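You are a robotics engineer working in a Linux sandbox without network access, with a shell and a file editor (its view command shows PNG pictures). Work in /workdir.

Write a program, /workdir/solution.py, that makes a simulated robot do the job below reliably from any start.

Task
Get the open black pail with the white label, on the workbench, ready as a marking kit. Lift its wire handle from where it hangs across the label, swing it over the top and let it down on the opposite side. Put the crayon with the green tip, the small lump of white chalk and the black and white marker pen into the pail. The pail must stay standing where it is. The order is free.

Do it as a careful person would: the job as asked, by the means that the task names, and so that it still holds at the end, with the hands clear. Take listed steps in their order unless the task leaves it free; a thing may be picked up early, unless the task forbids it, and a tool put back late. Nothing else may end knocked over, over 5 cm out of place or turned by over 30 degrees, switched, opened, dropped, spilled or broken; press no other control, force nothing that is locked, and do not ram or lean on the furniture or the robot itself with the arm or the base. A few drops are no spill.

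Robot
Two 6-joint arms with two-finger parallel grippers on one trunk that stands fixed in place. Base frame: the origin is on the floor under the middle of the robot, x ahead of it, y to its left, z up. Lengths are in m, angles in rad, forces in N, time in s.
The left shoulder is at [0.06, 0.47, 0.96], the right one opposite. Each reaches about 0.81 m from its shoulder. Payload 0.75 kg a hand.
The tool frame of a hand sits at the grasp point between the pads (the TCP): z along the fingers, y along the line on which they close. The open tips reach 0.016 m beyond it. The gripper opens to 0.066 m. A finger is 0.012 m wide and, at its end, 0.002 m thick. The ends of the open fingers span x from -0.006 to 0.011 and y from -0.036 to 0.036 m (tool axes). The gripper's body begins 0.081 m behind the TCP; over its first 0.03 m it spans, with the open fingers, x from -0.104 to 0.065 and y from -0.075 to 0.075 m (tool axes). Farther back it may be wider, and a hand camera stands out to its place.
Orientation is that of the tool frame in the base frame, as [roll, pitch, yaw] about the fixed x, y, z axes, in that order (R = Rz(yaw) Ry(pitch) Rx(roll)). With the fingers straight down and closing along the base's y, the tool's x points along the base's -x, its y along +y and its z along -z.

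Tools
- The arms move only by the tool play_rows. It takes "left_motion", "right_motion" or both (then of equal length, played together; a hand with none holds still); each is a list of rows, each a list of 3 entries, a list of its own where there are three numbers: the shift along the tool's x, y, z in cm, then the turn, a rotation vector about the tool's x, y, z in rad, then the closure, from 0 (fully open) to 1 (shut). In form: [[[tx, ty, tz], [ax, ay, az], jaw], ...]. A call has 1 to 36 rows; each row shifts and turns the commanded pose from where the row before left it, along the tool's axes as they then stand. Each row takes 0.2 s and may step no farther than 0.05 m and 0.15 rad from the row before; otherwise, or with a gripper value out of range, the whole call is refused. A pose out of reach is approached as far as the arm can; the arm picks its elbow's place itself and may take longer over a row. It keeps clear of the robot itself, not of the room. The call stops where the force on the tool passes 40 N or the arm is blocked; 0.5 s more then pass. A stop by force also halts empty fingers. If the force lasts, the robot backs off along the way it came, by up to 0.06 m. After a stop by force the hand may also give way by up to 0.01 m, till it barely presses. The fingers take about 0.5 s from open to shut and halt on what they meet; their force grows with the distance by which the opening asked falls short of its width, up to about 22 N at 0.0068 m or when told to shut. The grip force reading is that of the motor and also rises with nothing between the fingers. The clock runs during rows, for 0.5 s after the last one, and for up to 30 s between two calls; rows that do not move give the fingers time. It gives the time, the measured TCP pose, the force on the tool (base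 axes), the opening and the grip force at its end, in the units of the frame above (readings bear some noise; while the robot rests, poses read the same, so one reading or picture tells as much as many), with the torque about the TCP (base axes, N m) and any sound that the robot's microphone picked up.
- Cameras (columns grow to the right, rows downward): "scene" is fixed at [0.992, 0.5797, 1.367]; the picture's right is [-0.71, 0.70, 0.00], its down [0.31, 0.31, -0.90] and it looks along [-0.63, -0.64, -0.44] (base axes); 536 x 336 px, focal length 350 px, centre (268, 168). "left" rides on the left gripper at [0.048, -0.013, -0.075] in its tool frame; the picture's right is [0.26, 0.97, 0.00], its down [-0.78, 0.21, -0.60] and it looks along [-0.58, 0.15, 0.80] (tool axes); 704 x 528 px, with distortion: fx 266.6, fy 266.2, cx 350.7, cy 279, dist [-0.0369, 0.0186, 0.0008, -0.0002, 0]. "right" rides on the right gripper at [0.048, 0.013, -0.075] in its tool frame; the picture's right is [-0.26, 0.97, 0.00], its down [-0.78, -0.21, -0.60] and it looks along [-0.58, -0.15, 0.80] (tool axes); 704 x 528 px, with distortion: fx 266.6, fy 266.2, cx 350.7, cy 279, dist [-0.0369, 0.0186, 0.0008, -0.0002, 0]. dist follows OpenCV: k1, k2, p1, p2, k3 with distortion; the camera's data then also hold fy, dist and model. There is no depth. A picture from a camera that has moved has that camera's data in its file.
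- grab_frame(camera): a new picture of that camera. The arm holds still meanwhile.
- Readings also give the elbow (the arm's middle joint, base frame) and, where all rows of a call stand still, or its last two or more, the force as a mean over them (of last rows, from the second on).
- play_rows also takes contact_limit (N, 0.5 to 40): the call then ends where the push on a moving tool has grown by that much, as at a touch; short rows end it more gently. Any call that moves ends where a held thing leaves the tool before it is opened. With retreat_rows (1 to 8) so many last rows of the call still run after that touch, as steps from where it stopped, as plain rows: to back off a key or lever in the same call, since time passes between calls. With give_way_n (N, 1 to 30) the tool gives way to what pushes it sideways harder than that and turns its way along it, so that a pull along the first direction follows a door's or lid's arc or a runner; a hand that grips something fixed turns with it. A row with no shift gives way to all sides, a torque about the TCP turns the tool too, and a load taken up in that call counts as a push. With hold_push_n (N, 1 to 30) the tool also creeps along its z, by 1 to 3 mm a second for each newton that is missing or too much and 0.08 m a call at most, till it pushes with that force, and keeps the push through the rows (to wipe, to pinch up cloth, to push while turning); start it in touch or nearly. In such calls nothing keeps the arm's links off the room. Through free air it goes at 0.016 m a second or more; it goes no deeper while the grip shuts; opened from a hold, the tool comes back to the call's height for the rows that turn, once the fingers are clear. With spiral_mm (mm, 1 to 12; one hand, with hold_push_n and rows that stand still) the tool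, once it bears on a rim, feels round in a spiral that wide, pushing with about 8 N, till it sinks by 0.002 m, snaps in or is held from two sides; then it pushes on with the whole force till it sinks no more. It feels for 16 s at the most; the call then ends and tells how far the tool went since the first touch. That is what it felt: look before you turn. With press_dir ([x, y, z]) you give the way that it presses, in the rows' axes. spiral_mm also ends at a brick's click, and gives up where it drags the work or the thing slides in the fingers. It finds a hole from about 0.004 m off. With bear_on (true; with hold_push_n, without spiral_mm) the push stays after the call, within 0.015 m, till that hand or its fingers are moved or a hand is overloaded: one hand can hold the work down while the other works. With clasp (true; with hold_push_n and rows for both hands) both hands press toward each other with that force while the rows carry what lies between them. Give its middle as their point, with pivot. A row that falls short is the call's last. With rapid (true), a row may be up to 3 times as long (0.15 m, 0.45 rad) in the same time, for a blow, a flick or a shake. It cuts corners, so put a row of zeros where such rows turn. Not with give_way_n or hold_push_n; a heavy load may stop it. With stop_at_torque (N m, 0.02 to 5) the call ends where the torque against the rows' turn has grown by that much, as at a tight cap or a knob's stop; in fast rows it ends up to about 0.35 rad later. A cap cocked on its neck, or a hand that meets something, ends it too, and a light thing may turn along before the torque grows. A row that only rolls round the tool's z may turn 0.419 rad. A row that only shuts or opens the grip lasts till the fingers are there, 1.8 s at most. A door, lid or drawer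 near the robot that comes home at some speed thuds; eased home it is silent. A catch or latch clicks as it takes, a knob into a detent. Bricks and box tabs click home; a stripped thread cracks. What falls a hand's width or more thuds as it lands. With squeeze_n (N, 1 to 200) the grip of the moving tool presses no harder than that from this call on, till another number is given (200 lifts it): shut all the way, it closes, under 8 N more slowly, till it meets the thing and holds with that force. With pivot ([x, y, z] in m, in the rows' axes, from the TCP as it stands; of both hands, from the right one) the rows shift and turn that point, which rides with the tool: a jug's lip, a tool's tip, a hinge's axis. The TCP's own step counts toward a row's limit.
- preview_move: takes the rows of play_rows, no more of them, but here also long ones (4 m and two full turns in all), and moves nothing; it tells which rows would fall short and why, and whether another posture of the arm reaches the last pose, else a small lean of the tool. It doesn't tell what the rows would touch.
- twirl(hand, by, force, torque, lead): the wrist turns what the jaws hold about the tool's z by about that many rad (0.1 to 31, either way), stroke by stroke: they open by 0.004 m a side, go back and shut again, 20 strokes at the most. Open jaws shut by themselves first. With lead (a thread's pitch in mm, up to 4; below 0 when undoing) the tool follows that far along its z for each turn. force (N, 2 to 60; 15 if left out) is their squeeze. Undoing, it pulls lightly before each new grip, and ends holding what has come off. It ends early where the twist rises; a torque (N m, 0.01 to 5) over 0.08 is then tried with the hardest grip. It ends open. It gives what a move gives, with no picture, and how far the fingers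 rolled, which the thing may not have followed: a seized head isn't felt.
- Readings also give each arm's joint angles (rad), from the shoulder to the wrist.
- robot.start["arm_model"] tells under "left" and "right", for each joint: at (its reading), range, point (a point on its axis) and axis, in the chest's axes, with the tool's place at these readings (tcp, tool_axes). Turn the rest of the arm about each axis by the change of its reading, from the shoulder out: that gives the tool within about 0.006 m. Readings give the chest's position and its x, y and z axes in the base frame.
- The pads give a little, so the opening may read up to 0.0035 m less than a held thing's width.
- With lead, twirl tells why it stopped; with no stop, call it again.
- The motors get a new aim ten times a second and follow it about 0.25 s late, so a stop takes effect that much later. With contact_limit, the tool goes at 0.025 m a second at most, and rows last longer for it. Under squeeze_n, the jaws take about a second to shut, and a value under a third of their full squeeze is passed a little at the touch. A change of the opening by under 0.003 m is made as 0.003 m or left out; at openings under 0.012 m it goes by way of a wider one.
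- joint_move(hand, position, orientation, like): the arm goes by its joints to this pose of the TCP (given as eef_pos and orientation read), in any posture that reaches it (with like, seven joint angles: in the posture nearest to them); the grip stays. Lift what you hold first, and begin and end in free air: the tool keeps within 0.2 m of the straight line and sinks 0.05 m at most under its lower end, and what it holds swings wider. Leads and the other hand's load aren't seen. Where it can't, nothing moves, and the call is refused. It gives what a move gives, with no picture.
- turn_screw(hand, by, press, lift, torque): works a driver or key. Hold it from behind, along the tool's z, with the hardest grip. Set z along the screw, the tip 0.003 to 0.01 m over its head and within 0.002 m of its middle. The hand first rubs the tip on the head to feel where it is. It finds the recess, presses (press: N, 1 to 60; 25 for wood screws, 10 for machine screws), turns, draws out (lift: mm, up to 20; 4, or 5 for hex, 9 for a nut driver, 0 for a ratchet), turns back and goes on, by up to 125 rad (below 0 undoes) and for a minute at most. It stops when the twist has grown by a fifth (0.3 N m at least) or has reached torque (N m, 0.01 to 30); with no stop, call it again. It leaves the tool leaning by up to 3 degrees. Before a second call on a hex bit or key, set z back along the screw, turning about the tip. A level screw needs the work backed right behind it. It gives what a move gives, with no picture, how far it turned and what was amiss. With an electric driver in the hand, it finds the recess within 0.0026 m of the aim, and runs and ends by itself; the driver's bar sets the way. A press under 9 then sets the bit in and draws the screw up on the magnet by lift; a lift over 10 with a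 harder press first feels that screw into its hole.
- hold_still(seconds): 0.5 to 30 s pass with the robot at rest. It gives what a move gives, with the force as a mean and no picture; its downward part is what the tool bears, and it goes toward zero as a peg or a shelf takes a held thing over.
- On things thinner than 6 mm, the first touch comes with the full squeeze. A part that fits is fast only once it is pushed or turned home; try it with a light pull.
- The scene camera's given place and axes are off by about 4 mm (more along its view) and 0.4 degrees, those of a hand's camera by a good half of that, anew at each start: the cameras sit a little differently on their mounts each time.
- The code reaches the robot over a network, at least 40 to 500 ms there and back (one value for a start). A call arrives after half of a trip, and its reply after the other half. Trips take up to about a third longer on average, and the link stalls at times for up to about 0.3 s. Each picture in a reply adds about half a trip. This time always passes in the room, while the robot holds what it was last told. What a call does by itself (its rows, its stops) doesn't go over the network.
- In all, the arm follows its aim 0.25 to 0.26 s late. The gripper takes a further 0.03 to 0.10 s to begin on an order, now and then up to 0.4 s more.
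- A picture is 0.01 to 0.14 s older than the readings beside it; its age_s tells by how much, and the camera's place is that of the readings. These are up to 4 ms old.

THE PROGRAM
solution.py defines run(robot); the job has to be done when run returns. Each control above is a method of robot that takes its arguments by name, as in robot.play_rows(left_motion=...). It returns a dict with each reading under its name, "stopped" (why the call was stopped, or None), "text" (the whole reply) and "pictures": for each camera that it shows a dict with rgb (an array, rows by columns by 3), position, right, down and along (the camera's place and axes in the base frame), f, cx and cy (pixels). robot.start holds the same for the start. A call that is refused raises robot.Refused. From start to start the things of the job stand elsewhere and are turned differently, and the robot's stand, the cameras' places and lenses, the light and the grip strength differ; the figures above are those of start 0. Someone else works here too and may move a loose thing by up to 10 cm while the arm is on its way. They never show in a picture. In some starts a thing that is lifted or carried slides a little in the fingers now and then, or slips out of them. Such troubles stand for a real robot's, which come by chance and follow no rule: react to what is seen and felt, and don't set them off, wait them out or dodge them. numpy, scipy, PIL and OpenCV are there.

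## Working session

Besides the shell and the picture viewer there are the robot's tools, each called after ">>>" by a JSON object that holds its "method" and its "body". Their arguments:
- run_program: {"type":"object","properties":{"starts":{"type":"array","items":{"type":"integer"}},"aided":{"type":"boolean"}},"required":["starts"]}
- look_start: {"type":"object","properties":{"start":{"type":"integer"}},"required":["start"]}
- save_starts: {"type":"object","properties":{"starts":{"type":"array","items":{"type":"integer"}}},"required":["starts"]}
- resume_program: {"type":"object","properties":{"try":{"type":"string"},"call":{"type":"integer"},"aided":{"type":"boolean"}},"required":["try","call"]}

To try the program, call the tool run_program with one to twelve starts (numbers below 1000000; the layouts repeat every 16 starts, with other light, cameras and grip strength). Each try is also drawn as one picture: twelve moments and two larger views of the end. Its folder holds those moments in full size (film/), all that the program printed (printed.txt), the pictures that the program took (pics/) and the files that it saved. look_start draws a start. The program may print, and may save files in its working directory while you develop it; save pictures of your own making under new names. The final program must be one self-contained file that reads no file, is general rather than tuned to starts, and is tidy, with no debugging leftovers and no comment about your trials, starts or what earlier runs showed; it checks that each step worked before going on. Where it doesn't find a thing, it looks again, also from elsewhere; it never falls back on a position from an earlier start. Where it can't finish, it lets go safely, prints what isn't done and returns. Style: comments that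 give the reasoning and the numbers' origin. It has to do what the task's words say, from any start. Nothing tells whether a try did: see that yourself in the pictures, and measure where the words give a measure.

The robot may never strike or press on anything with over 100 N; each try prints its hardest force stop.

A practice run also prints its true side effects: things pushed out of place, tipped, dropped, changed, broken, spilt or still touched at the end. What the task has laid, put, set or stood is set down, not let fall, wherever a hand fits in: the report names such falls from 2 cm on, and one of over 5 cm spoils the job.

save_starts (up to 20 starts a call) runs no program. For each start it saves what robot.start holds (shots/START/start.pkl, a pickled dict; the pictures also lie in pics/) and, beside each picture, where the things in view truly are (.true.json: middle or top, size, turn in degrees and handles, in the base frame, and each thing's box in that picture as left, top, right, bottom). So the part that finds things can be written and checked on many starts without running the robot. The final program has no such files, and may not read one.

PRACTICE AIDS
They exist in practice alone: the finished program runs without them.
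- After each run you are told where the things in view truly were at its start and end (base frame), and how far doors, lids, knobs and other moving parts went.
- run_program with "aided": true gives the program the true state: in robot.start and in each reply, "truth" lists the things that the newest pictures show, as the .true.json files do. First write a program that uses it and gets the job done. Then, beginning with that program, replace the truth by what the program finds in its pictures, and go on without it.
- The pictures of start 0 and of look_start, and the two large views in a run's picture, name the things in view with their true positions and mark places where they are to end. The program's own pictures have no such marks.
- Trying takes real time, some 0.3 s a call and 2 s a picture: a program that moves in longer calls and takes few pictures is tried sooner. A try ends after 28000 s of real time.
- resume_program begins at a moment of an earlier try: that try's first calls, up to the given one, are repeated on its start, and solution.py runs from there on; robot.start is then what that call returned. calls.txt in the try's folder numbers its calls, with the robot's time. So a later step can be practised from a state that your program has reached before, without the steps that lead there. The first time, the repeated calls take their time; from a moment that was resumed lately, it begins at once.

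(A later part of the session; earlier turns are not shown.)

```bash
cd /workdir && cat src/1_base.py src/2_arm.py
```

```text
"""Make a marking kit of the pail: put three things in, swing the handle over.

The arms' readings are some millimetres and degrees off, so the hand cameras
first photograph the bench, and the grain of its wood calibrates each arm. The
same pictures show the pail, its handle, the things and the clutter. Every move
is then searched for with a model of the hand against what was seen.

The things go in first: the handle hangs below the rim until it is swung, and
afterwards it would stand in the hand's way.

Lengths are in m, angles in rad, places in the base frame. "Measured" sizes were
read off rectified camera pictures of the real parts.
"""
from collections import namedtuple
from functools import partial

import cv2
import numpy as np
from scipy.spatial.distance import cdist
from scipy.spatial.transform import Rotation

UP = np.array([0.0, 0.0, 1.0])
BENCH = 0.800                       # measured height of the bench top

# The pail, measured: a slightly flared tube. The radii are to the wall's middle.
RIM, RIM_RADIUS, FOOT_RADIUS, HALF_WALL = 0.978, 0.082, 0.074, 0.003
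FLOOR = 0.804
# Its handle, measured: half an ellipse of straight pieces of wire, hinged below
# the rim. It hangs against the wall and can turn 170 degrees to a hard stop.
HINGE, HANDLE_REACH, HANDLE_HALF_SPAN, HANDLE_PIECES = 0.949, 0.120, 0.093, 12
HANGING = np.radians(-25.6)         # elevations above the level, on the label's side
SWUNG = HANGING + np.radians(170)

# A part is a patch from `start` to `end` along a thing's axis. In one colour channel it
# stands out of its surroundings, by `contrast` at least (measured when overexposed).
PALE, GREEN, GREY = range(3)
Part = namedtuple("Part", "start end width channel contrast")
Thing = namedtuple("Thing", "name length width height parts")
THINGS = (                          # all sizes measured
    Thing("marker pen", 0.135, 0.018, 0.018,
          (Part(-0.059, 0.020, 0.018, PALE, 0.4), Part(-0.067, 0.067, 0.019, GREY, 0.2))),
    Thing("crayon", 0.076, 0.018, 0.016,
          (Part(-0.037, -0.020, 0.018, GREEN, 0.4), Part(-0.019, 0.038, 0.017, PALE, 0.25))),
    Thing("chalk", 0.046, 0.024, 0.014,
          (Part(-0.021, 0.021, 0.022, PALE, 0.3), Part(-0.021, 0.021, 0.022, GREY, 0.17))),
)
Place = namedtuple("Place", "x y yaw")      # of a thing on the bench
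Pail = namedtuple("Pail", "x y yaw handle")  # yaw: where the handle hung; handle: its elevation

RANDOM = np.random.default_rng(0)


class Setback(Exception):
    """A step did not work; the job looks again and tries once more."""


# ---------------------------------------------------------------- geometry
# These take arrays of any leading shape, so that thousands of poses are tried at once.

def vector(*parts):
    return np.stack(np.broadcast_arrays(*parts), -1).astype(float)


def length(v):
    return np.linalg.norm(v, axis=-1)


def unit(v):
    return v / length(v)[..., None]


def heading(yaw):
    return vector(np.cos(yaw), np.sin(yaw), 0)


def inverse(R):
    return np.swapaxes(R, -1, -2)


def apply(R, v):
    return (R @ v[..., None])[..., 0]


def turn(order, *angles):
    """Rotations about the named axes, each carried along by those before it."""
    angles = vector(*angles)
    R = Rotation.from_euler(order, angles.reshape(-1, len(order))).as_matrix()
    return R.reshape(angles.shape[:-1] + (3, 3))


def spin(rotation_vector):
    R = Rotation.from_rotvec(np.reshape(rotation_vector, (-1, 3))).as_matrix()
    return R.reshape(np.shape(rotation_vector) + (3,))


def downward(yaw, lean=0, side=0):
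    """Tool orientation: fingers down, leant about the closing line, then across it."""
    return turn("ZYX", yaw, np.pi - lean, side)


def ring(centre, radius, height, count):
    return vector(centre[0], centre[1], height) + radius * heading(np.arange(count) * 2 * np.pi / count)


def wall_radius(height):
    return np.interp(height, [BENCH, RIM], [FOOT_RADIUS, RIM_RADIUS])


def handle_axes(yaw, elevation):
    """Columns: from the hinge to the handle's top, along the hinge, the way it moves."""
    return turn("ZY", yaw, -elevation)


def handle_point(pail, along):
    """A point of the wire; `along` counts its straight pieces from the middle."""
    corners = np.arange(HANDLE_PIECES + 1) - HANDLE_PIECES / 2
    angles = corners * np.pi / HANDLE_PIECES
    flat = vector(np.interp(along, corners, HANDLE_REACH * np.cos(angles)),
                  np.interp(along, corners, HANDLE_HALF_SPAN * np.sin(angles)), 0)
    return vector(pail.x, pail.y, HINGE) + apply(handle_axes(pail.yaw, pail.handle), flat)


def axis_points(thing, place):
    """Centres of a row of balls, as thick as the thing, that fills it."""
    along = np.linspace(-1, 1, 9)[:, None] * (thing.length - thing.width) / 2
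    return vector(place.x, place.y, BENCH + thing.height / 2) + along * heading(place.yaw)


def search(cost, low, high, count, starts=()):
    """Least cost in a box: random tries, then ever closer ones round the best so far.

    cost(tries, bound) may skip the dear part of its work for tries over `bound`.
    """
    low, high = np.asarray(low, float), np.asarray(high, float)
    best, costs = np.zeros((0, len(low))), np.zeros(0)
    tries = np.vstack([RANDOM.uniform(low, high, (count, len(low))), *starts])
    for spread in 0.15 * 0.72 ** np.arange(12):
        bound = costs[-1] if len(costs) else np.inf
        best, costs = np.vstack([best, tries]), np.r_[costs, cost(tries, bound)]
        order = np.argsort(costs)[:12]
        best, costs = best[order], costs[order]
        tries = best.repeat(max(count // 120, 8), 0)
        # Changing only some of the values at a time lets the others keep what they found.
        change = RANDOM.normal(0, spread, tries.shape) * (RANDOM.random(tries.shape) < 0.6)
        tries = np.clip(tries + change * (high - low), low, high)
    return best[0], costs[0]


# ---------------------------------------------------------------- the arm

OPEN = 0.066                        # the gripper's widest opening
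TIP = 0.016                         # the fingertips' reach beyond the TCP
JOINTS = [0, 1, 3, 4, 5, 6]         # the third of the seven joint readings never moves
BASE, SHOULDER, ELBOW, FOREARM, WRIST, ROLL = range(6)


def finger_points():
    """Outline of the shut finger on the tool's +y side, from its measured profile."""
    levels = [-0.069, -0.040, -0.020, 0.0, TIP]
    z = np.linspace(-0.061, TIP, 8)
    half = np.interp(z, levels, [0.030, 0.030, 0.019, 0.011, 0.008])
    thick = np.interp(z, levels, [0.028, 0.028, 0.019, 0.010, 0.003])
    return np.vstack([vector(0.002 + x * half, y * thick, z)
                      for x, y in ((-1, 0), (1, 0), (-1, 1), (0, 1), (1, 1))])


FINGER = finger_points()


class Arm:
    """One arm. Joint angles q are always as the motors read them; poses are true ones."""

    def __init__(self, robot, side):
        self.robot, self.side = robot, side
        model = robot.start["arm_model"][side]
        points = np.array(model["point"])[JOINTS]
        self.shoulder = points[SHOULDER] + robot.start["chest position"]
        self.upper = length(points[ELBOW] - points[SHOULDER])
        self.fore = length(points[WRIST] - points[ELBOW])
        self.hand = length(model["tcp"] - points[WRIST])
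        # The upper arm is cranked: its line leads the shoulder's reading by this angle.
        self.crank = np.arccos((points[ELBOW] - points[SHOULDER])[2] / self.upper) - model["at"][1]
        self.mirror = np.sign(model["axis"][0][2])      # the two arms turn and roll in opposite senses
        self.signs = np.array([self.mirror, 1, 1, self.mirror, 1, self.mirror])
        self.limits = np.array(model["range"])[JOINTS].T
        self.errors = np.zeros(18)                      # see ERROR_SPREAD
        self.trim = np.zeros((2, 6))
        self.command, self.jaw = None, 0.0
        self.read(robot.start)

    def read(self, reply):
        self.q = np.array(reply[self.side + "_joint angles"])[JOINTS]
        self.width = reply[self.side + "_width"]

    def frames(self, q, errors):
        """TCP, tool axes and elbow of an arm with these errors."""
        a = np.moveaxis((q + errors[..., :6]) * self.signs, -1, 0)
        foot, tilt = self.shoulder + errors[..., 6:9], spin(errors[..., 9:12])
        upper = tilt @ turn("ZY", a[BASE], a[SHOULDER] + self.crank)
        fore = tilt @ turn("ZY", a[BASE], a[SHOULDER] + a[ELBOW])
        R = fore @ turn("ZYZ", a[FOREARM], a[WRIST], a[ROLL])
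        elbow = foot + self.upper * upper[..., 2]
        return elbow + self.fore * fore[..., 2] + self.hand * R[..., 2], R, elbow

    def pose(self, q):
        return self.frames(q, self.errors)[:2]

    def believed_pose(self, q):
        """The pose as the robot itself reckons it, which is what commands are given in."""
        return self.frames(q, np.zeros(18))[:2]

    def solve(self, p, R):
        """Joint angles, elbow up. Beyond reach the elbow comes out bent backward."""
        tilt = spin(self.errors[9:12])
        wrist = (p - self.hand * R[..., 2] - self.shoulder - self.errors[6:9]) @ tilt
        base = np.arctan2(wrist[..., 1], wrist[..., 0])
        cosine = (length(wrist) ** 2 - self.upper ** 2 - self.fore ** 2) / (2 * self.upper * self.fore)
        bend = np.arccos(np.clip(cosine, -1, 1)) - np.maximum(cosine - 1, 0)
        pitch = (np.arctan2(length(wrist[..., :2]), wrist[..., 2])
                 - np.arctan2(self.fore * np.sin(bend), self.upper + self.fore * np.cos(bend)))
        rest = inverse(tilt @ turn("ZY", base, pitch + bend)) @ R
        angles = vector(base, pitch - self.crank, bend + self.crank,
                        np.arctan2(rest[..., 1, 2], rest[..., 0, 2]),
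                        np.arccos(np.clip(rest[..., 2, 2], -1, 1)),
                        np.arctan2(rest[..., 2, 1], -rest[..., 2, 0]))
        return angles * self.signs - self.errors[:6]

    def lag(self, q):
        """Reading minus command at which each joint sticks: after rising, after falling.

        Measured by moving each joint to and fro. The shoulder's friction grows with
        its load, that is with the hand's reach.
        """
        p, R = self.believed_pose(q)
        reach = length((p - self.hand / 2 * R[:, 2] - self.shoulder)[:2])
        return self.trim + np.array([[-3.7, -2, -4, -9, -8, -7],
                                     [3.7, 46 + 95 * (reach - 0.5), 23, 4, 8, 4]]) / 1000

    def jump(self, q):
        """A joint move. Unlike rows it sets the command outright, so we know it again."""
        rising, falling = self.lag(q)
        command = q - np.where(q > self.q, rising, falling)
        p, R = self.believed_pose(command)
        reply = self.robot.joint_move(hand=self.side, position=p.tolist(),
                                      orientation=Rotation.from_matrix(R).as_euler("xyz").tolist(),
                                      like=np.insert(command, 2, 0).tolist())
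        self.command = command
        self.check(reply)

    def check(self, reply):
        self.read(reply)
        if reply["stopped"]:
            self.command = self.q.copy()        # the robot does the same at a stop
            raise Setback(f"the {self.side} arm {reply['stopped']}")

    def play(self, commands, jaws, **options):
        rows, (p, R) = [], self.believed_pose(self.command)
        for command, jaw in zip(commands, jaws):
            goal, axes = self.believed_pose(command)
            twist = Rotation.from_matrix(R.T @ axes).as_rotvec()
            # A row may step 0.05 m and 0.15 rad.
            count = int(max(length(goal - p) / 0.048, length(twist) / 0.145)) + 1
            step = (goal - p) / count
            for _ in range(count):
                rows.append([(100 * step @ R).tolist(), (twist / count).tolist(), float(jaw)])
                p, R = p + step, R @ spin(twist / count)
        self.command, self.jaw = commands[-1], jaws[-1]
        for first in range(0, len(rows), 36):
            self.check(self.robot.play_rows(**{self.side + "_motion": rows[first:first + 36]}, **options))

    def track(self, path, openings=None):
        """Follow joint angles, each joint commanded ahead by the lag that its friction makes."""
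        commands, jaws = [self.command], [self.jaw]
        last, lag, way = self.q, self.q - self.command, np.zeros(6)
        for index, q in enumerate(path):
            # Changes under 1.5 mrad (a millimetre at the hand) are not worth a reversal.
            moves = np.abs(q - last) > 0.0015
            way, last = np.where(moves, np.sign(q - last), way), np.where(moves, q, last)
            before, lag = lag, np.select([way > 0, way < 0], self.lag(q), lag)
            if np.abs(lag - before).max() > 0.02:
                # Take up most of a reversing joint's play first, or it starts after the others.
                commands.append(commands[-1] + 0.9 * (before - lag))
                jaws.append(jaws[-1])
            commands.append(last - lag)
            jaws.append(self.jaw if openings is None else 1 - openings[index] / OPEN)
        self.play(commands[1:], jaws[1:])
        # Friction differs from arm to arm: learn half of each miss.
        self.trim += np.array([way > 0, way < 0]) * np.clip(self.q - self.command - lag, -0.01, 0.01) / 2

    def follow(self, path, openings=None):
        """Track a path, and go on after a force stop that friction alone accounts for.

        The force is reckoned from motor torques. With the elbow at 0.5 to 0.8 rad,
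        friction by itself was measured to read up to 41 N while the arm draws in.
        """
        for stops_left in (3, 2, 1, 0):
            try:
                return self.track(path, openings)
            except Setback as setback:
                reached = np.argmin(length(path - self.q))
                drawing_in = path[min(reached + 1, len(path) - 1), ELBOW] > self.q[ELBOW]
                if not (stops_left and "force" in str(setback) and self.q[ELBOW] < 0.85 and drawing_in):
                    raise
                path, openings = path[reached:], None if openings is None else openings[reached:]

    def settle(self, q):
        """Correct a miss of over 2.5 mm, the least that the sticking joints can mend."""
        for _ in range(2):
            if length(self.pose(q)[0] - self.pose(self.q)[0]) > 0.0025:
                self.follow(q[None])

    def grip(self, opening, **options):
        self.play([self.command], [1 - opening / OPEN], **options)
```

```bash
cd /workdir && cat src/3_see.py
```

```text
# ---------------------------------------------------------------- pictures

# The map of the bench covers what the two arms can reach of it.
MAP_CORNER, MAP_SIZE, CELL = np.array([0.20, -0.66]), np.array([0.66, 1.32]), 0.002


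def bench_grid(height, cell=CELL):
    rows, columns = np.round(MAP_SIZE / cell).astype(int)
    return vector(MAP_CORNER[0] + cell * np.arange(rows)[:, None], MAP_CORNER[1] + cell * np.arange(columns), height)


def sample(image, pixels):
    """The image's values at (column, row) positions; zero outside it."""
    flat = pixels.reshape(-1, 2).astype(np.float32)
    padded = np.pad(flat, ((0, -len(flat) % 1024), (0, 0))).reshape(-1, 1024, 2)    # remap wants a picture
    values = cv2.remap(image, padded, None, cv2.INTER_LINEAR)
    return values.reshape((-1,) + image.shape[2:])[:len(flat)].reshape(pixels.shape[:-1] + image.shape[2:])


def on_map(image, points):
    return sample(image, ((points[..., :2] - MAP_CORNER) / CELL)[..., ::-1])


def blur(image, sigma):
    return cv2.GaussianBlur(image, (0, 0), sigma)


def behind_wall(pail, eye, points, margin):
    """Whether the pail, grown by `margin`, hides points outside it from the eye."""
    hidden = False
    for height in np.linspace(BENCH, RIM, 10):
        share = (height - points[..., 2]) / (eye[..., 2] - points[..., 2])
        crossing = points[..., :2] + share[..., None] * (eye[..., :2] - points[..., :2])
        inside = length(crossing - (pail.x, pail.y)) < wall_radius(height) + HALF_WALL + margin
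        hidden = hidden | inside & (share > -0.05)
    return hidden


class View:
    """A hand camera's picture, with where the camera truly was."""

    def __init__(self, arm, picture):
        self.arm, self.q = arm, arm.q.copy()
        rgb = np.asarray(picture["rgb"], np.float32)
        self.lens = np.array([[picture["f"], 0, picture["cx"]], [0, picture["fy"], picture["cy"]], [0, 0, 1]])
        self.distortion = np.array(picture["dist"], float)
        p, R = arm.believed_pose(self.q)
        axes = Rotation.from_matrix(np.array([picture[way] for way in ("right", "down", "along")]).T).as_matrix()
        self.mount = (picture["position"] - p) @ R, R.T @ axes
        self.jitter = np.zeros(6)
        self.locate()

        # The fingers hide part of the picture.
        self.free = np.ones(rgb.shape[:2], np.float32)
        for side in (1, -1):
            finger = (FINGER + (0, arm.width / 2, 0)) * (1, side, 1)
            ahead = (finger - self.mount[0]) @ self.mount[1]
            outline = self.lens[:2, :2].diagonal() * ahead[:, :2] / np.maximum(ahead[:, 2:], 0.005) + self.lens[:2, 2]
            cv2.fillConvexPoly(self.free, cv2.convexHull(outline.astype(np.int32)), 0)
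        # 12 px cover the camera's mounting error of about 4 mm, seen at the tips.
        self.free = cv2.erode(self.free, np.ones((25, 25)))

        # Ratios of colours, taken against the wood's, do not change with light or cast.
        red, green, blue = np.moveaxis(np.log(blur(rgb, 0.7) + 8), -1, 0)
        self.colours = np.dstack([np.minimum(red, blue), green - red, blue - red])
        ahead = bench_grid(BENCH, 0.01)[10:45, 16:-16]         # the stretch in front of the robot, mostly wood
        colours = self.at(self.colours, ahead)[self.sees(ahead)]
        if len(colours):
            warmer = colours[:, GREY] <= np.median(colours[:, GREY])     # all else there is greyer than wood
            self.colours -= np.median(colours[warmer], 0)

        # Edges as doubled direction angles, so that both flanks of a wire add up. A step
        # of 4 % per pixel counts half, which is above the cameras' grain.
        dx, dy = (cv2.Sobel(green, cv2.CV_32F, *way, scale=1 / 8) for way in ((1, 0), (0, 1)))
        self.edges = blur(np.dstack([dx * dx - dy * dy, 2 * dx * dy]) / (dx * dx + dy * dy + 0.04 ** 2)[..., None], 1.5)
        self.grain = self.find_grain(green)

    def camera(self, errors):
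        p, R, _ = self.arm.frames(self.q, errors)
        slip = errors[..., 12:] + self.jitter
        return p + apply(R, self.mount[0] + slip[..., :3]), R @ spin(slip[..., 3:]) @ self.mount[1]

    def locate(self):
        self.eye, self.axes = self.camera(self.arm.errors)

    def project(self, points):
        ahead = (points - self.eye) @ self.axes
        flat = ahead[..., :2] / np.maximum(ahead[..., 2:], 1e-3)
        square = np.minimum((flat ** 2).sum(-1, keepdims=True), 4)      # beyond the picture's corners
        # The tangential terms of the distortion are under half a pixel.
        flat = flat * (1 + self.distortion[0] * square + self.distortion[1] * square ** 2)
        return flat * self.lens[:2, :2].diagonal() + self.lens[:2, 2]

    def on_bench(self, pixels):
        flat = cv2.undistortPoints(pixels[:, None], self.lens, self.distortion * (1, 1, 0, 0, 0))[:, 0]
        rays = np.c_[flat, np.ones(len(flat))] @ self.axes.T
        return self.eye + rays * (BENCH - self.eye[2]) / rays[:, 2:]

    def at(self, image, points):
        return sample(image, self.project(points))

    def sees(self, points):
        return self.at(self.free, points) > 0.99

    def find_grain(self, brightness):
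        """SIFT marks of the wood, found in the picture as if taken from straight above."""
        cell = 0.001
        pixels = self.project(bench_grid(BENCH, cell))
        wood = self.free * (self.colours[..., GREY] < 0.25) * (self.colours[..., PALE] > -1)
        wood = cv2.morphologyEx((sample(wood, pixels) > 0.5).astype(np.uint8), cv2.MORPH_CLOSE, np.ones((7, 7)))
        flat = sample(brightness, pixels)
        detail = np.clip(128 + 500 * (blur(flat, 1) - blur(flat, 8)), 0, 255).astype(np.uint8)
        marks, looks = cv2.SIFT_create(contrastThreshold=0.02).detectAndCompute(detail, cv2.erode(wood, np.ones((9, 9))))
        if not marks:
            return np.zeros((0, 2)), None
        strongest = np.argsort([-mark.response for mark in marks])[:1500]
        places = MAP_CORNER + cell * np.array([mark.pt[::-1] for mark in marks])[strongest]
        return self.project(vector(*places.T, BENCH)), looks[strongest]

    def match(self, other):
        """Pixels of the same marks in both pictures, or None."""
        (mine, my_looks), (theirs, their_looks) = self.grain, other.grain
        if min(len(mine), len(theirs)) < 14:
            return None
        here, there = self.on_bench(mine)[:, :2], other.on_bench(theirs)[:, :2]
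        # Two cameras, each 6 degrees off at 0.45 m, disagree by 0.09 m at most.
        near = (cdist(here, there) < 0.09).astype(np.uint8)
        pairs = np.array([(two[0].queryIdx, two[0].trainIdx)
                          for two in cv2.BFMatcher().knnMatch(my_looks, their_looks, 2, near)
                          if len(two) == 2 and two[0].distance < 0.8 * two[1].distance])
        if len(pairs) < 14:
            return None
        # Only marks on the bench's plane agree on one homography; 14 never do by chance.
        _, agree = cv2.findHomography(here[pairs[:, 0]], there[pairs[:, 1]], cv2.RANSAC, 0.0012)
        if agree is None or agree.sum() < 14:
            return None
        pairs = RANDOM.permutation(pairs[agree.ravel() > 0])[:80]
        return mine[pairs[:, 0]], theirs[pairs[:, 1]]


# ---------------------------------------------------------------- calibration

# How large an arm's errors are expected to be: six joint zeros (the task names 2 to 6
# degrees at the hand), shift and tilt of its foot (measured), and shift and turn of its
# camera (the task: a good half of 4 mm and 0.4 degrees).
ERROR_SPREAD = np.r_[[0.05] * 6, 0.004, 0.004, 0.001, [0.005] * 3, [0.0023] * 3, [0.004] * 3]
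JITTER_SPREAD = np.r_[[0.0005] * 3, [0.002] * 3]        # what is left over in a single picture


class Calibration:
    """Finds the errors of both arms that make all pictures of the bench agree."""

    def __init__(self, arms):
        self.arms, self.views, self.links = arms, [], []

    def add(self, view):
        # The first ten pictures cover the whole bench; the latest are taken nearby.
        for index, other in enumerate(self.views):
            match = view.match(other) if index < 10 or index >= len(self.views) - 4 else None
            if match:
                self.links.append((len(self.views), index, *match))
        self.views.append(view)

    def support(self, arm):
        """How many of this arm's pictures are tied to others."""
        return len({index for link in self.links for index in link[:2] if self.views[index].arm is arm})

    def twists(self, index, size):
        """How a camera moves with each unknown, as velocity at the origin and turn."""
        view, step = self.views[index], 1e-6
        eyes, axes = view.camera(view.arm.errors + step * np.eye(18))
        turns = Rotation.from_matrix(axes @ view.axes.T).as_rotvec() / step
        each = np.c_[(eyes - view.eye) / step + np.cross(view.eye, turns), turns]
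        twists, first = np.zeros((size, 6)), 18 * self.arms.index(view.arm)
        twists[first:first + 18], twists[36 + 6 * index:42 + 6 * index] = each, each[12:]
        return twists

    def adjust(self):
        """Gauss-Newton on the gaps between where two pictures put the same mark."""
        unknowns = [arm.errors for arm in self.arms] + [view.jitter for view in self.views]
        spread = np.r_[np.tile(ERROR_SPREAD, 2), np.tile(JITTER_SPREAD, len(self.views))]
        for outlier in (20, 20, 6, 2, 2, 2):        # in units of a mark's own uncertainty
            twists = [self.twists(index, len(spread)) for index in range(len(self.views))]
            normal, slope = np.diag(spread ** -2), np.concatenate(unknowns) / spread ** 2
            for first, second, *pixels in self.links:
                pair = self.views[first], self.views[second]
                marks = [view.on_bench(seen) for view, seen in zip(pair, pixels)]
                # Derivatives are taken at the common middle; otherwise shrinking the scene would pay.
                middle, rates, variance = (marks[0] + marks[1]) / 2, [], 0.0007 ** 2
                for view, sign in zip(pair, (1, -1)):
                    ray = middle - view.eye
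                    slide = np.eye(3)[:2] - (ray[:, :2] / ray[:, 2:])[..., None] * UP
                    rates.append(sign * np.dstack([slide, np.cross(middle[:, None], slide)]))
                    variance = variance + (length(ray) ** 2 / ray[:, 2] / view.lens[0, 0]) ** 2
                scatter = 0.4 * np.sqrt(variance)       # marks were measured to repeat to 0.4 px
                gap = (marks[0] - marks[1])[:, :2]
                weight = 1 / np.hypot(scatter, length(gap) / outlier)
                rates = (np.dstack(rates) * weight[:, None, None]).reshape(-1, 12)
                both = np.hstack([twists[first], twists[second]])
                normal += both @ (rates.T @ rates) @ both.T
                slope += both @ (rates.T @ (gap * weight[:, None]).ravel())
            steps = np.split(np.linalg.solve(normal, slope), np.cumsum([len(u) for u in unknowns])[:-1])
            for unknown, step in zip(unknowns, steps):
                unknown -= step
            for view in self.views:
                view.locate()


# ---------------------------------------------------------------- finding the pail

def edge_support(views, curve, pail=None):
    """How well edges run along a curve (its points in the last but one axis), and how much of it is seen."""
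    total, count = 0, 0
    for view in views:
        pixels = view.project(curve)
        middle, step = (pixels[..., 1:, :] + pixels[..., :-1, :]) / 2, np.diff(pixels, axis=-2)
        across = 2 * np.arctan2(step[..., 0], -step[..., 1])
        seen = sample(view.free, middle) > 0.99
        if pail:
            # The wall hides the wire, and right beside it the rim's edges would pass for wire.
            seen &= ~behind_wall(pail, view.eye, curve[..., 1:, :], 0.003)
        edges = sample(view.edges, middle)
        total = total + (seen * (edges[..., 0] * np.cos(across) + edges[..., 1] * np.sin(across))).sum(-1)
        count = count + seen.sum(-1)
    # A little of the curve in view proves little: it takes half of it to count half.
    return total / (count + curve.shape[-2] / 2)


def dark_discs(views):
    """The 150 cells of a 0.01 m grid round which the rim's level looks darkest."""
    grid = bench_grid(RIM, 0.01).reshape(-1, 1, 3)
    disc = grid + np.vstack([ring((0, 0), 0.07, 0, 16), ring((0, 0), 0.035, 0, 6)])
    dark, seen = 0, 0
    for view in views:
        visible, colours = view.sees(disc), view.at(view.colours, disc)
        # PALE less GREY is about the red of a warm colour: here under 55 % of the wood's.
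        dark = dark + (visible & (colours[..., PALE] - colours[..., GREY] < -0.6)).sum(-1)
        seen = seen + visible.sum(-1)
    return grid[np.argsort(-dark / (seen + 10))[:150], 0, :2]


def find_rim(views, cells):
    """The middle of the pail's rim within these cells of 0.01 m, and its edge support."""
    circle = ring((0, 0), RIM_RADIUS, RIM, 60)

    def cost(centres, _=None):
        return -edge_support(views, vector(*centres.T, 0)[:, None] + circle)

    # The edge is some 3 mm wide, so it is looked for at nine places in each cell.
    tries = (cells[:, None] + np.mgrid[-1:2, -1:2].reshape(2, -1).T * 0.01 / 3).reshape(-1, 2)
    centre = tries[np.argmin(cost(tries))]
    centre, misfit = search(cost, centre - 0.005, centre + 0.005, 50, [centre])
    return centre, -misfit


def find_handle(views, centre, elevation, yaws):
    """The best fit of the wire at this elevation, and its edge support."""
    along = np.linspace(-HANDLE_PIECES / 2, HANDLE_PIECES / 2, 4 * HANDLE_PIECES + 1)
    body = Pail(*centre, 0, elevation)

    def cost(tries, _=None):
        return -edge_support(views, handle_point(Pail(*tries.T[..., None], elevation), along), body)

    tries = vector(*centre, yaws)
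    best = tries[np.argmin(cost(tries))]
    slack = np.array([0.002, 0.002, 0.06])      # the rim is found to about 2 mm
    best, misfit = search(cost, best - slack, best + slack, 100, [best])
    return Pail(*best, elevation), -misfit


# ---------------------------------------------------------------- finding the things

def top_view(views, pail, height):
    """The bench's colours from straight above, blended from the views; and where they are known."""
    grid = bench_grid(height)
    total, weights = 0, 0
    for view in views:
        seen = view.sees(grid) & ~behind_wall(pail, view.eye, grid, 0.003)
        # Near views count more, and each fades out over 8 cells so that it leaves no seam.
        fade = np.minimum(cv2.distanceTransform(seen.astype(np.uint8), cv2.DIST_L2, 3) / 8, 1)
        weight = fade * length(grid - view.eye) ** -4
        total, weights = total + weight[..., None] * view.at(view.colours, grid), weights + weight
    return (total / np.maximum(weights, 1e-9)[..., None]).astype(np.float32), np.float32(weights > 0)


def side_contrasts(thing, colours, known, places):
    """For each side of each part: how it stands out (up to 1), and whether it is in view."""
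    contrasts, in_view = [], []
    centres, axes = vector(places[:, 0], places[:, 1], 0), turn("Z", places[:, 2])
    spots, depths = np.linspace(-0.7, 0.7, 5)[:, None], np.array([0.003, 0.006])
    for part in thing.parts:
        half = np.array([part.end - part.start, part.width, 0]) / 2
        for outward in np.array([[1, 0, 0], [-1, 0, 0], [0, 1, 0], [0, -1, 0]]):
            edge = ((part.start + part.end) / 2, 0, 0) + half * (outward + spots * np.cross(UP, outward))
            probes = edge + np.multiply.outer(np.r_[-depths, depths], outward)[:, None]
            points = (centres[:, None] + probes.reshape(-1, 3) @ inverse(axes)).reshape(len(places), 2, -1, 3)
            inner, outer = np.moveaxis(on_map(colours[..., part.channel], points), 1, 0)
            seen = (on_map(known, points) > 0.99).all(1)
            contrast = np.tanh((inner - outer) / part.contrast)
            contrasts.append((contrast * seen).sum(1) / np.maximum(seen.sum(1), 1))
            in_view.append(seen.mean(1) >= 0.3)
    return np.array(contrasts), np.array(in_view)


def find_thing(thing, colours, known):
    """Candidate places with their scores, the best first."""
    def cost(places, _=None):
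        contrasts, in_view = side_contrasts(thing, colours, known, places)
        # The weakest side tells a thing from the end of something longer; the mean centres it.
        return -(np.where(in_view, contrasts, 0.4).min(0) + (contrasts * in_view).mean(0)) / 2

    part = thing.parts[0]
    channel = colours[..., part.channel]
    blobs = known * (blur(channel, 3) - blur(channel, 12))
    peaks = np.argwhere((blobs == cv2.dilate(blobs, np.ones((15, 15)))) & (blobs > 0.05))
    peaks = peaks[np.argsort(-blobs[tuple(peaks.T)])[:40]]
    # A peak lies somewhere along the thing's first part, and the thing may point any way.
    along, yaw = np.meshgrid(np.arange(part.start + 0.008, part.end - 0.004, 0.005), np.radians(np.arange(0, 360, 7.5)))
    offsets = (vector(0, 0, yaw) - along[..., None] * heading(yaw)).reshape(-1, 3)
    rough = []
    for peak in peaks:
        tries = np.r_[MAP_CORNER + CELL * peak, 0] + offsets
        costs = cost(tries)
        rough.append((costs.min(), *tries[costs.argmin()]))
    found, slack = [], np.array([0.008, 0.008, 0.2])
    for _, *start in sorted(rough)[:4]:
        place, misfit = search(cost, start - slack, start + slack, 100, [start])
        found.append((-misfit, Place(*place)))
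    return sorted(found, reverse=True)


def find_clutter(colours, places):
    """A map of what is greyer than wood, specks and the things themselves left out."""
    # Steel measured 0.4 to 0.6 greyer than wood, stains and shadows under 0.15.
    grey = np.uint8(colours[..., GREY] > 0.22) & (1 - footprints(places, 0.008))
    return cv2.morphologyEx(grey, cv2.MORPH_OPEN, np.ones((5, 5)))
```

```bash
cd /workdir && cat src/4_plan.py
```

```text
# ---------------------------------------------------------------- planning

CLUTTER_TOP = 0.870     # the tallest measured thing within reach is a bolted bracket
PLATE_EDGE, PLATE_TOP = 0.19, 0.83      # the plate that the arms stand on, measured
WANTED_GAP = 0.014      # calibration and tracking each leave some 3 mm, at worst twice that
COST_LIMIT = 30         # plans dearer than this are not carried out; see path_cost
HOVER = 0.09            # from this far back the camera sees a whole thing between the fingers
PINCH_OPENING = 0.026   # leaves 11 mm on each side of the wire
PINCH_DEPTH = 0.013     # the wire lies this far up the pads


def box_points(low, high):
    """Points about 0.013 m apart on a box's front face and round its back edge."""
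    x, y = (np.linspace(a, b, round((b - a) / 0.013) + 1) for a, b in zip(low[:2], high[:2]))
    face = vector(x[:, None], y, high[2])
    back = np.vstack([face[0], face[-1], face[1:-1, 0], face[1:-1, -1]])[::2] * (1, 1, 0) + low[2] * UP
    return np.vstack([face.reshape(-1, 3), back])


# The hand's measured outline in the tool frame: finger rail, motor block and camera.
BODY = np.vstack([box_points((-0.030, -0.077, -0.095), (0.035, 0.077, -0.069)),
                  box_points((-0.108, -0.023, -0.130), (-0.040, 0.023, -0.088)),
                  box_points((0.045, -0.035, -0.090), (0.068, 0.035, -0.064))])
HAND = np.vstack([FINGER, FINGER * (1, -1, 1), BODY])
HAND_SPREAD = np.r_[np.repeat([0.5, -0.5], len(FINGER)), np.zeros(len(BODY))]   # shift per m of opening
LINK_RADIUS = 0.04      # wrist and forearm, measured

Load = namedtuple("Load", "points radius")      # balls held in the hand, in the tool frame
NO_LOAD = Load(np.zeros((0, 3)), 0.0)
Plan = namedtuple("Plan", "cost arm choice")    # choice: the values that the search settled on
Moves = namedtuple("Moves", "p R opening dislike load", defaults=[NO_LOAD])


def excess(value, scale):
    """A cost that begins at zero and reaches 1 at `scale`."""
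    return (np.maximum(value, 0) / scale) ** 2


def footprints(places, margin):
    """A map with ones where these things lie."""
    covered = np.zeros(bench_grid(0).shape[:2], np.uint8)
    for thing, place in places.items():
        ends = np.round((axis_points(thing, place)[[0, -1], :2] - MAP_CORNER) / CELL).astype(int)[:, ::-1]
        cv2.line(covered, *ends.tolist(), 1, round((thing.width + 2 * margin) / CELL))
    return covered


def closeness(occupied):
    """A map of one less the distance to anything occupied, so that off the map is free."""
    distance = CELL * cv2.distanceTransform(np.uint8(occupied == 0), cv2.DIST_L2, 5)
    return np.float32(np.maximum(1 - distance, 0))


class World:
    """What the arms have to keep clear of."""

    def __init__(self, pail=None, clutter=None, places=None, hollow=False, handle=True):
        """With `hollow` the hand may reach into the pail and through its handle."""
        self.pail, self.hollow, self.handle = pail, hollow, handle
        self.layers = [] if pail is None else [(closeness(clutter), CLUTTER_TOP),
                                               (closeness(footprints(places, 0)), BENCH + 0.02)]

    def gap(self, points):
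        height = points[..., 2]
        if self.pail is None:
            return height - RIM             # the pail may stand anywhere
        # The fingertips have to go down to the bench, and brushing it does no harm.
        gap = height - BENCH + WANTED_GAP - 0.002
        gap = np.minimum(gap, np.hypot(np.maximum(points[..., 0] - PLATE_EDGE, 0), np.maximum(height - PLATE_TOP, 0)))
        for near, top in self.layers:
            gap = np.minimum(gap, np.hypot(1 - on_map(near, points), np.maximum(height - top, 0)))
        local = points - (self.pail.x, self.pail.y, HINGE)
        outside, above = np.hypot(local[..., 0], local[..., 1]) - wall_radius(height), height - RIM
        outside = (np.abs(outside) if self.hollow else outside) - HALF_WALL
        gap = np.minimum(gap, np.hypot(np.maximum(outside, 0), np.maximum(above, 0))
                         + np.minimum(np.maximum(outside, above), 0))
        if self.handle:
            out, along, off = np.moveaxis(local @ handle_axes(self.pail.yaw, self.pail.handle), -1, 0)
            beyond = (np.hypot(out / HANDLE_REACH, along / HANDLE_HALF_SPAN) - 1) * HANDLE_HALF_SPAN
            beyond = np.maximum(np.abs(beyond) if self.hollow else np.maximum(beyond, 0), -out)
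            gap = np.minimum(gap, np.hypot(beyond, off) - 0.002)
        return gap

    def arm_gap(self, arm, q, opening, load=NO_LOAD):
        """The least gap of hand, load, wrist and forearm in each posture."""
        p, R, elbow = arm.frames(q, arm.errors)
        wrist = p - arm.hand * R[..., 2]
        hand = HAND + vector(0, np.asarray(opening)[..., None] * HAND_SPREAD, 0)
        links = np.stack([wrist + back * R[..., 2] for back in (0.07, 0.035)]
                         + [wrist + share * (elbow - wrist) for share in np.linspace(0, 0.75, 6)], -2)
        gap = np.minimum(self.gap(p[..., None, :] + hand @ inverse(R)).min(-1), self.gap(links).min(-1) - LINK_RADIUS)
        if load.points.size:
            gap = np.minimum(gap, self.gap(p[..., None, :] + load.points @ inverse(R)).min(-1) - load.radius)
        return gap


def posture_cost(arm, q):
    cost = (excess(np.maximum(arm.limits[0] - q, q - arm.limits[1]) + 0.12, 0.015).sum(-1)
            + excess(0.9 - q[..., ELBOW], 0.12)             # see Arm.follow
            + excess(0.55 - q[..., ELBOW], 0.02)
            + excess(0.4 - q[..., WRIST], 0.04)             # a straight wrist makes the rolls race
            + excess(np.abs(q[..., FOREARM]) - 1.3, 0.2))
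    # A joint that leaps between two steps has run off the end of its range.
    return cost.max(-1) + excess(np.abs(np.diff(q, axis=-2)).max((-1, -2)) - 0.5, 0.05)


def path_cost(world, arm, moves, bound):
    """About 1 for each mild drawback; a gap of 4 mm costs 10, and touching passes COST_LIMIT."""
    q = arm.solve(moves.p, moves.R)
    cost = moves.dislike + posture_cost(arm, q)
    worth = cost < bound
    if worth.any():
        opening = np.broadcast_to(moves.opening, q.shape[:2])[worth]
        points = moves.load.points
        load = Load(points[worth] if points.ndim > 2 else points, moves.load.radius)
        gap = world.arm_gap(arm, q[worth], opening, load)
        pinch = excess(WANTED_GAP - gap, 0.004) + excess(0.004 - gap, 0.0009)
        cost[worth] += (3 * pinch.max(-1) + pinch.mean(-1)) / 4 * 1.3
    return cost


def plan(world, arm, shape, low, high, starts=()):
    """The best of the moves that shape(choices) describes."""
    def cost(tries, bound):
        if np.isinf(bound):
            # Of the first tries only the tenth with the best postures is checked for gaps.
            rough = path_cost(world, arm, shape(tries), -np.inf)
            bound = np.quantile(rough, 0.1)
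            return np.where(rough < bound, path_cost(world, arm, shape(tries), bound), np.inf)
        return path_cost(world, arm, shape(tries), bound)

    choice, least = search(cost, low, high, 2500, starts)
    return Plan(least, arm, choice)


def carry_out(found, shape):
    """A plan's joint angles and moves."""
    moves = shape(found.choice[None])
    return found.arm.solve(moves.p, moves.R)[0], moves


# Swivel against the thing's axis, lean, side tilt, place along the thing, and the room
# beside each finger. More than 0.2 rad of side tilt lifts one finger over the thing.
GRASP_RANGE = (-np.pi, -0.95, -0.2, -1, 0.007), (np.pi, 0.95, 0.2, 1, 0.018)


def grasp_moves(thing, place, choices, steps=5):
    """From a hover straight along the fingers to a thing on the bench."""
    swivel, lean, side, offset, room = choices.T
    endwise = (thing.length < OPEN - 0.014) & (np.abs(np.cos(swivel)) < 0.6)
    skew = (swivel - endwise * np.pi / 2 + np.pi / 2) % np.pi - np.pi / 2
    # Of a long thing only the 0.046 m beside the fingers add to its width.
    across = thing.width * np.abs(np.cos(swivel)) + min(thing.length, 0.046) * np.abs(np.sin(swivel))
    opening = np.minimum(across + 2 * room, OPEN)
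    offset = offset * (thing.length / 2 - 0.018)
    R = downward(place.yaw + swivel, lean, side)
    spot = vector(place.x, place.y, BENCH + thing.height / 2) + offset[:, None] * heading(place.yaw)
    # The lowest corner of the fingers stops 2 mm over the bench.
    tips = BENCH + 0.002 + (opening / 2 + 0.003) * np.abs(np.sin(side)) + 0.008 * np.abs(np.sin(lean))
    p = spot + R[..., 2] * ((tips - spot[:, 2]) / R[:, 2, 2] - TIP)[:, None] - 0.002 * R[..., 0]
    # The closing pads turn the thing into line with them.
    lying = axis_points(thing, Place(0, 0, 0))[:, :1] - offset[:, None, None]
    held = (spot[:, None] + lying * heading(place.yaw + skew)[:, None] - p[:, None]) @ R
    dislike = ((lean / 0.6) ** 2 + (side / 0.12) ** 2 + (skew / 0.2) ** 2 + (offset / 0.025) ** 2
               + endwise * (4 + (skew / 0.1) ** 2) + excess(0.018 - (opening - across) / 2, 0.006))
    back = np.linspace(HOVER, 0, steps)[:, None]
    # The thing itself may lie close to something, so it only has to stay out of it.
    return Moves(p[:, None] - back * R[:, None, :, 2], R[:, None], opening[:, None], dislike,
                 Load(held[:, None], thing.width / 2 - 0.01))


# Yaw, lean, side tilt; the thing's place against the rim's middle; slant of the way in.
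DROP_RANGE = (-np.pi, -1.1, -1.1, -0.06, -0.06, -0.1, 0), (np.pi, 1.1, 1.1, 0.06, 0.06, 0.02, 1)


def drop_moves(pail, load, opening, choices, steps=6):
    """From above the rim as far into the pail as the hand, which is wider than it, can go."""
    R = downward(*choices[:, :3].T)
    p = (pail.x, pail.y, RIM) + choices[:, 3:6] - R @ load.points.mean(0)
    held = p[:, None] + load.points @ inverse(R)
    way = unit(UP - choices[:, 6:] * (UP + R[..., 2]))
    lowest = np.minimum(held[..., 2].min(1) - load.radius, p[:, 2] - TIP)
    back = np.linspace(1, 0, steps)[:, None] * ((RIM + 0.03 - lowest) / way[:, 2])[:, None, None]
    # The thing may have slid in the fingers: keep all of it 0.025 m inside the wall.
    spread = length(held[..., :2] - (pail.x, pail.y)).max(1) + load.radius
    dislike = (choices[:, 5] + 0.1) / 0.015 + excess(spread - RIM_RADIUS + 0.025, 0.005)
    return Moves(p[:, None] + back * way[:, None], R[:, None], opening, dislike, load)


# The piece of wire to take; then the hand's outward tilt about the hinge and its lean
# along the wire, each at the start, in the middle and at the end of the swing.
SWING_RANGE = (-3.99, 0.0, -1.2, -1.5, -0.8, -0.8, -0.8), (3.99, 1.9, 1.4, 1.2, 0.8, 0.8, 0.8)


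def swing_moves(pail, flip, choices, steps=(3, 12, 2)):
    """Up to the wire, round the hinge with it, and away; `steps` counts the poses of each.

    The pads close square to the middle of one straight piece. Askew they would
    turn the light pail until the wire lay flat on them.
    """
    piece = np.floor(choices[:, :1]) + 0.5
    done = np.r_[np.zeros(steps[0]), np.linspace(0, 1, steps[1]), np.ones(steps[2])]
    back = np.r_[np.linspace(0.07, 0, steps[0] + 1)[:-1], np.zeros(steps[1]), np.linspace(0, 0.045, steps[2] + 1)[1:]]
    blend = np.array([np.interp(done, [0, 0.5, 1], knot) for knot in np.eye(3)])
    tilt, lean, elevation = choices[:, 1:4] @ blend, choices[:, 4:7] @ blend, HANGING + done * (SWUNG - HANGING)
    angle = piece * np.pi / HANDLE_PIECES
    bend = np.arctan2(HANDLE_REACH * np.sin(angle), HANDLE_HALF_SPAN * np.cos(angle))
    roll = np.pi / 2 - elevation - tilt     # 0: the fingers point at the hinge, one on each side of the hoop
    pointing_in = np.array([[0, 0, -1], [-1, 0, 0], [0, 1, 0]])
    R = handle_axes(pail.yaw, elevation) @ turn("ZY", bend, -roll) @ pointing_in @ turn("YZ", lean, flip * np.pi)
    wire = handle_point(pail._replace(handle=elevation), piece)
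    p = wire - (back + TIP - PINCH_DEPTH)[:, None] * R[..., 2] - 0.002 * R[..., 0]
    # Pieces far from the middle have a short lever, and a changing lean twists the wire.
    dislike = ((piece[:, 0] / 1.5) ** 2 + ((lean / 0.4) ** 2 + np.sin(roll) ** 2).mean(1)
               + ((np.diff(choices[:, 4:7]) / 0.4) ** 2).sum(1))
    holding = (back == 0) & (done > 0) & (done < 1)
    return Moves(p, R, np.where(holding, 0.004, PINCH_OPENING), dislike)


def route(world, arm, goal, load=NO_LOAD):
    """Joint angles that lead to `goal`, by way of two corners if the straight way is not clear."""
    start = arm.q

    def corners(choices):
        shifts = np.pad(choices.reshape(-1, 2, 3), ((0, 0), (1, 1), (0, 3)))
        return np.array([start, start, goal, goal]) + shifts

    shares = np.r_[np.linspace(0, 1, 7)[:-1], np.linspace(1, 2, 17)[:-1], np.linspace(2, 3, 7)]
    blend = np.array([np.interp(shares, range(4), knot) for knot in np.eye(4)]).T
    end_gaps = world.arm_gap(arm, np.array([start, goal]), arm.width, load)

    def cost(choices, bound):
        q = blend @ corners(choices)
        p = arm.pose(q)[0]
        travel = np.cumsum(length(np.diff(p, axis=1, prepend=p[:, :1])), 1)
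        costs = 10 * travel[:, -1] + excess(min(0.9, start[ELBOW], goal[ELBOW]) - q[..., ELBOW].min(1), 0.05)
        worth = costs < bound
        if worth.any():
            # At speed the hand strays by 0.02 m; the gap may shrink only toward the route's ends.
            wanted = np.minimum(np.minimum(end_gaps[0] + travel / 4, end_gaps[1] + (travel[:, -1:] - travel) / 4), 0.035)
            costs[worth] += excess(wanted[worth] - world.arm_gap(arm, q[worth], arm.width, load), 0.004).max(1)
        return costs

    choice = np.zeros(6)
    if cost(choice[None], np.inf)[0] > cost(choice[None], -np.inf)[0] + 0.5:
        lifts = [np.array([0, -lift, 0, 0, -lift, 0]) for lift in (0.2, 0.4, 0.6)]
        choice, least = search(cost, np.tile([-0.4, -0.8, -0.3], 2), np.tile([0.4, 0.1, 0.5], 2), 60, lifts)
        if least > COST_LIMIT:
            raise Setback(f"there is no clear way for the {arm.side} arm")
    path, points = [], corners(choice[None])[0]
        # Rows of at most 0.03 m and 0.12 rad: 0.15 m a second shakes nothing loose.
        travel = length(np.diff(arm.pose(np.linspace(a, b, 9))[0], axis=0)).sum()
        count = int(np.ceil(max(travel / 0.03, np.abs(b - a).max() / 0.12)))
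        path += list(np.linspace(a, b, count + 1)[1:])
    return np.array(path + [goal])
```

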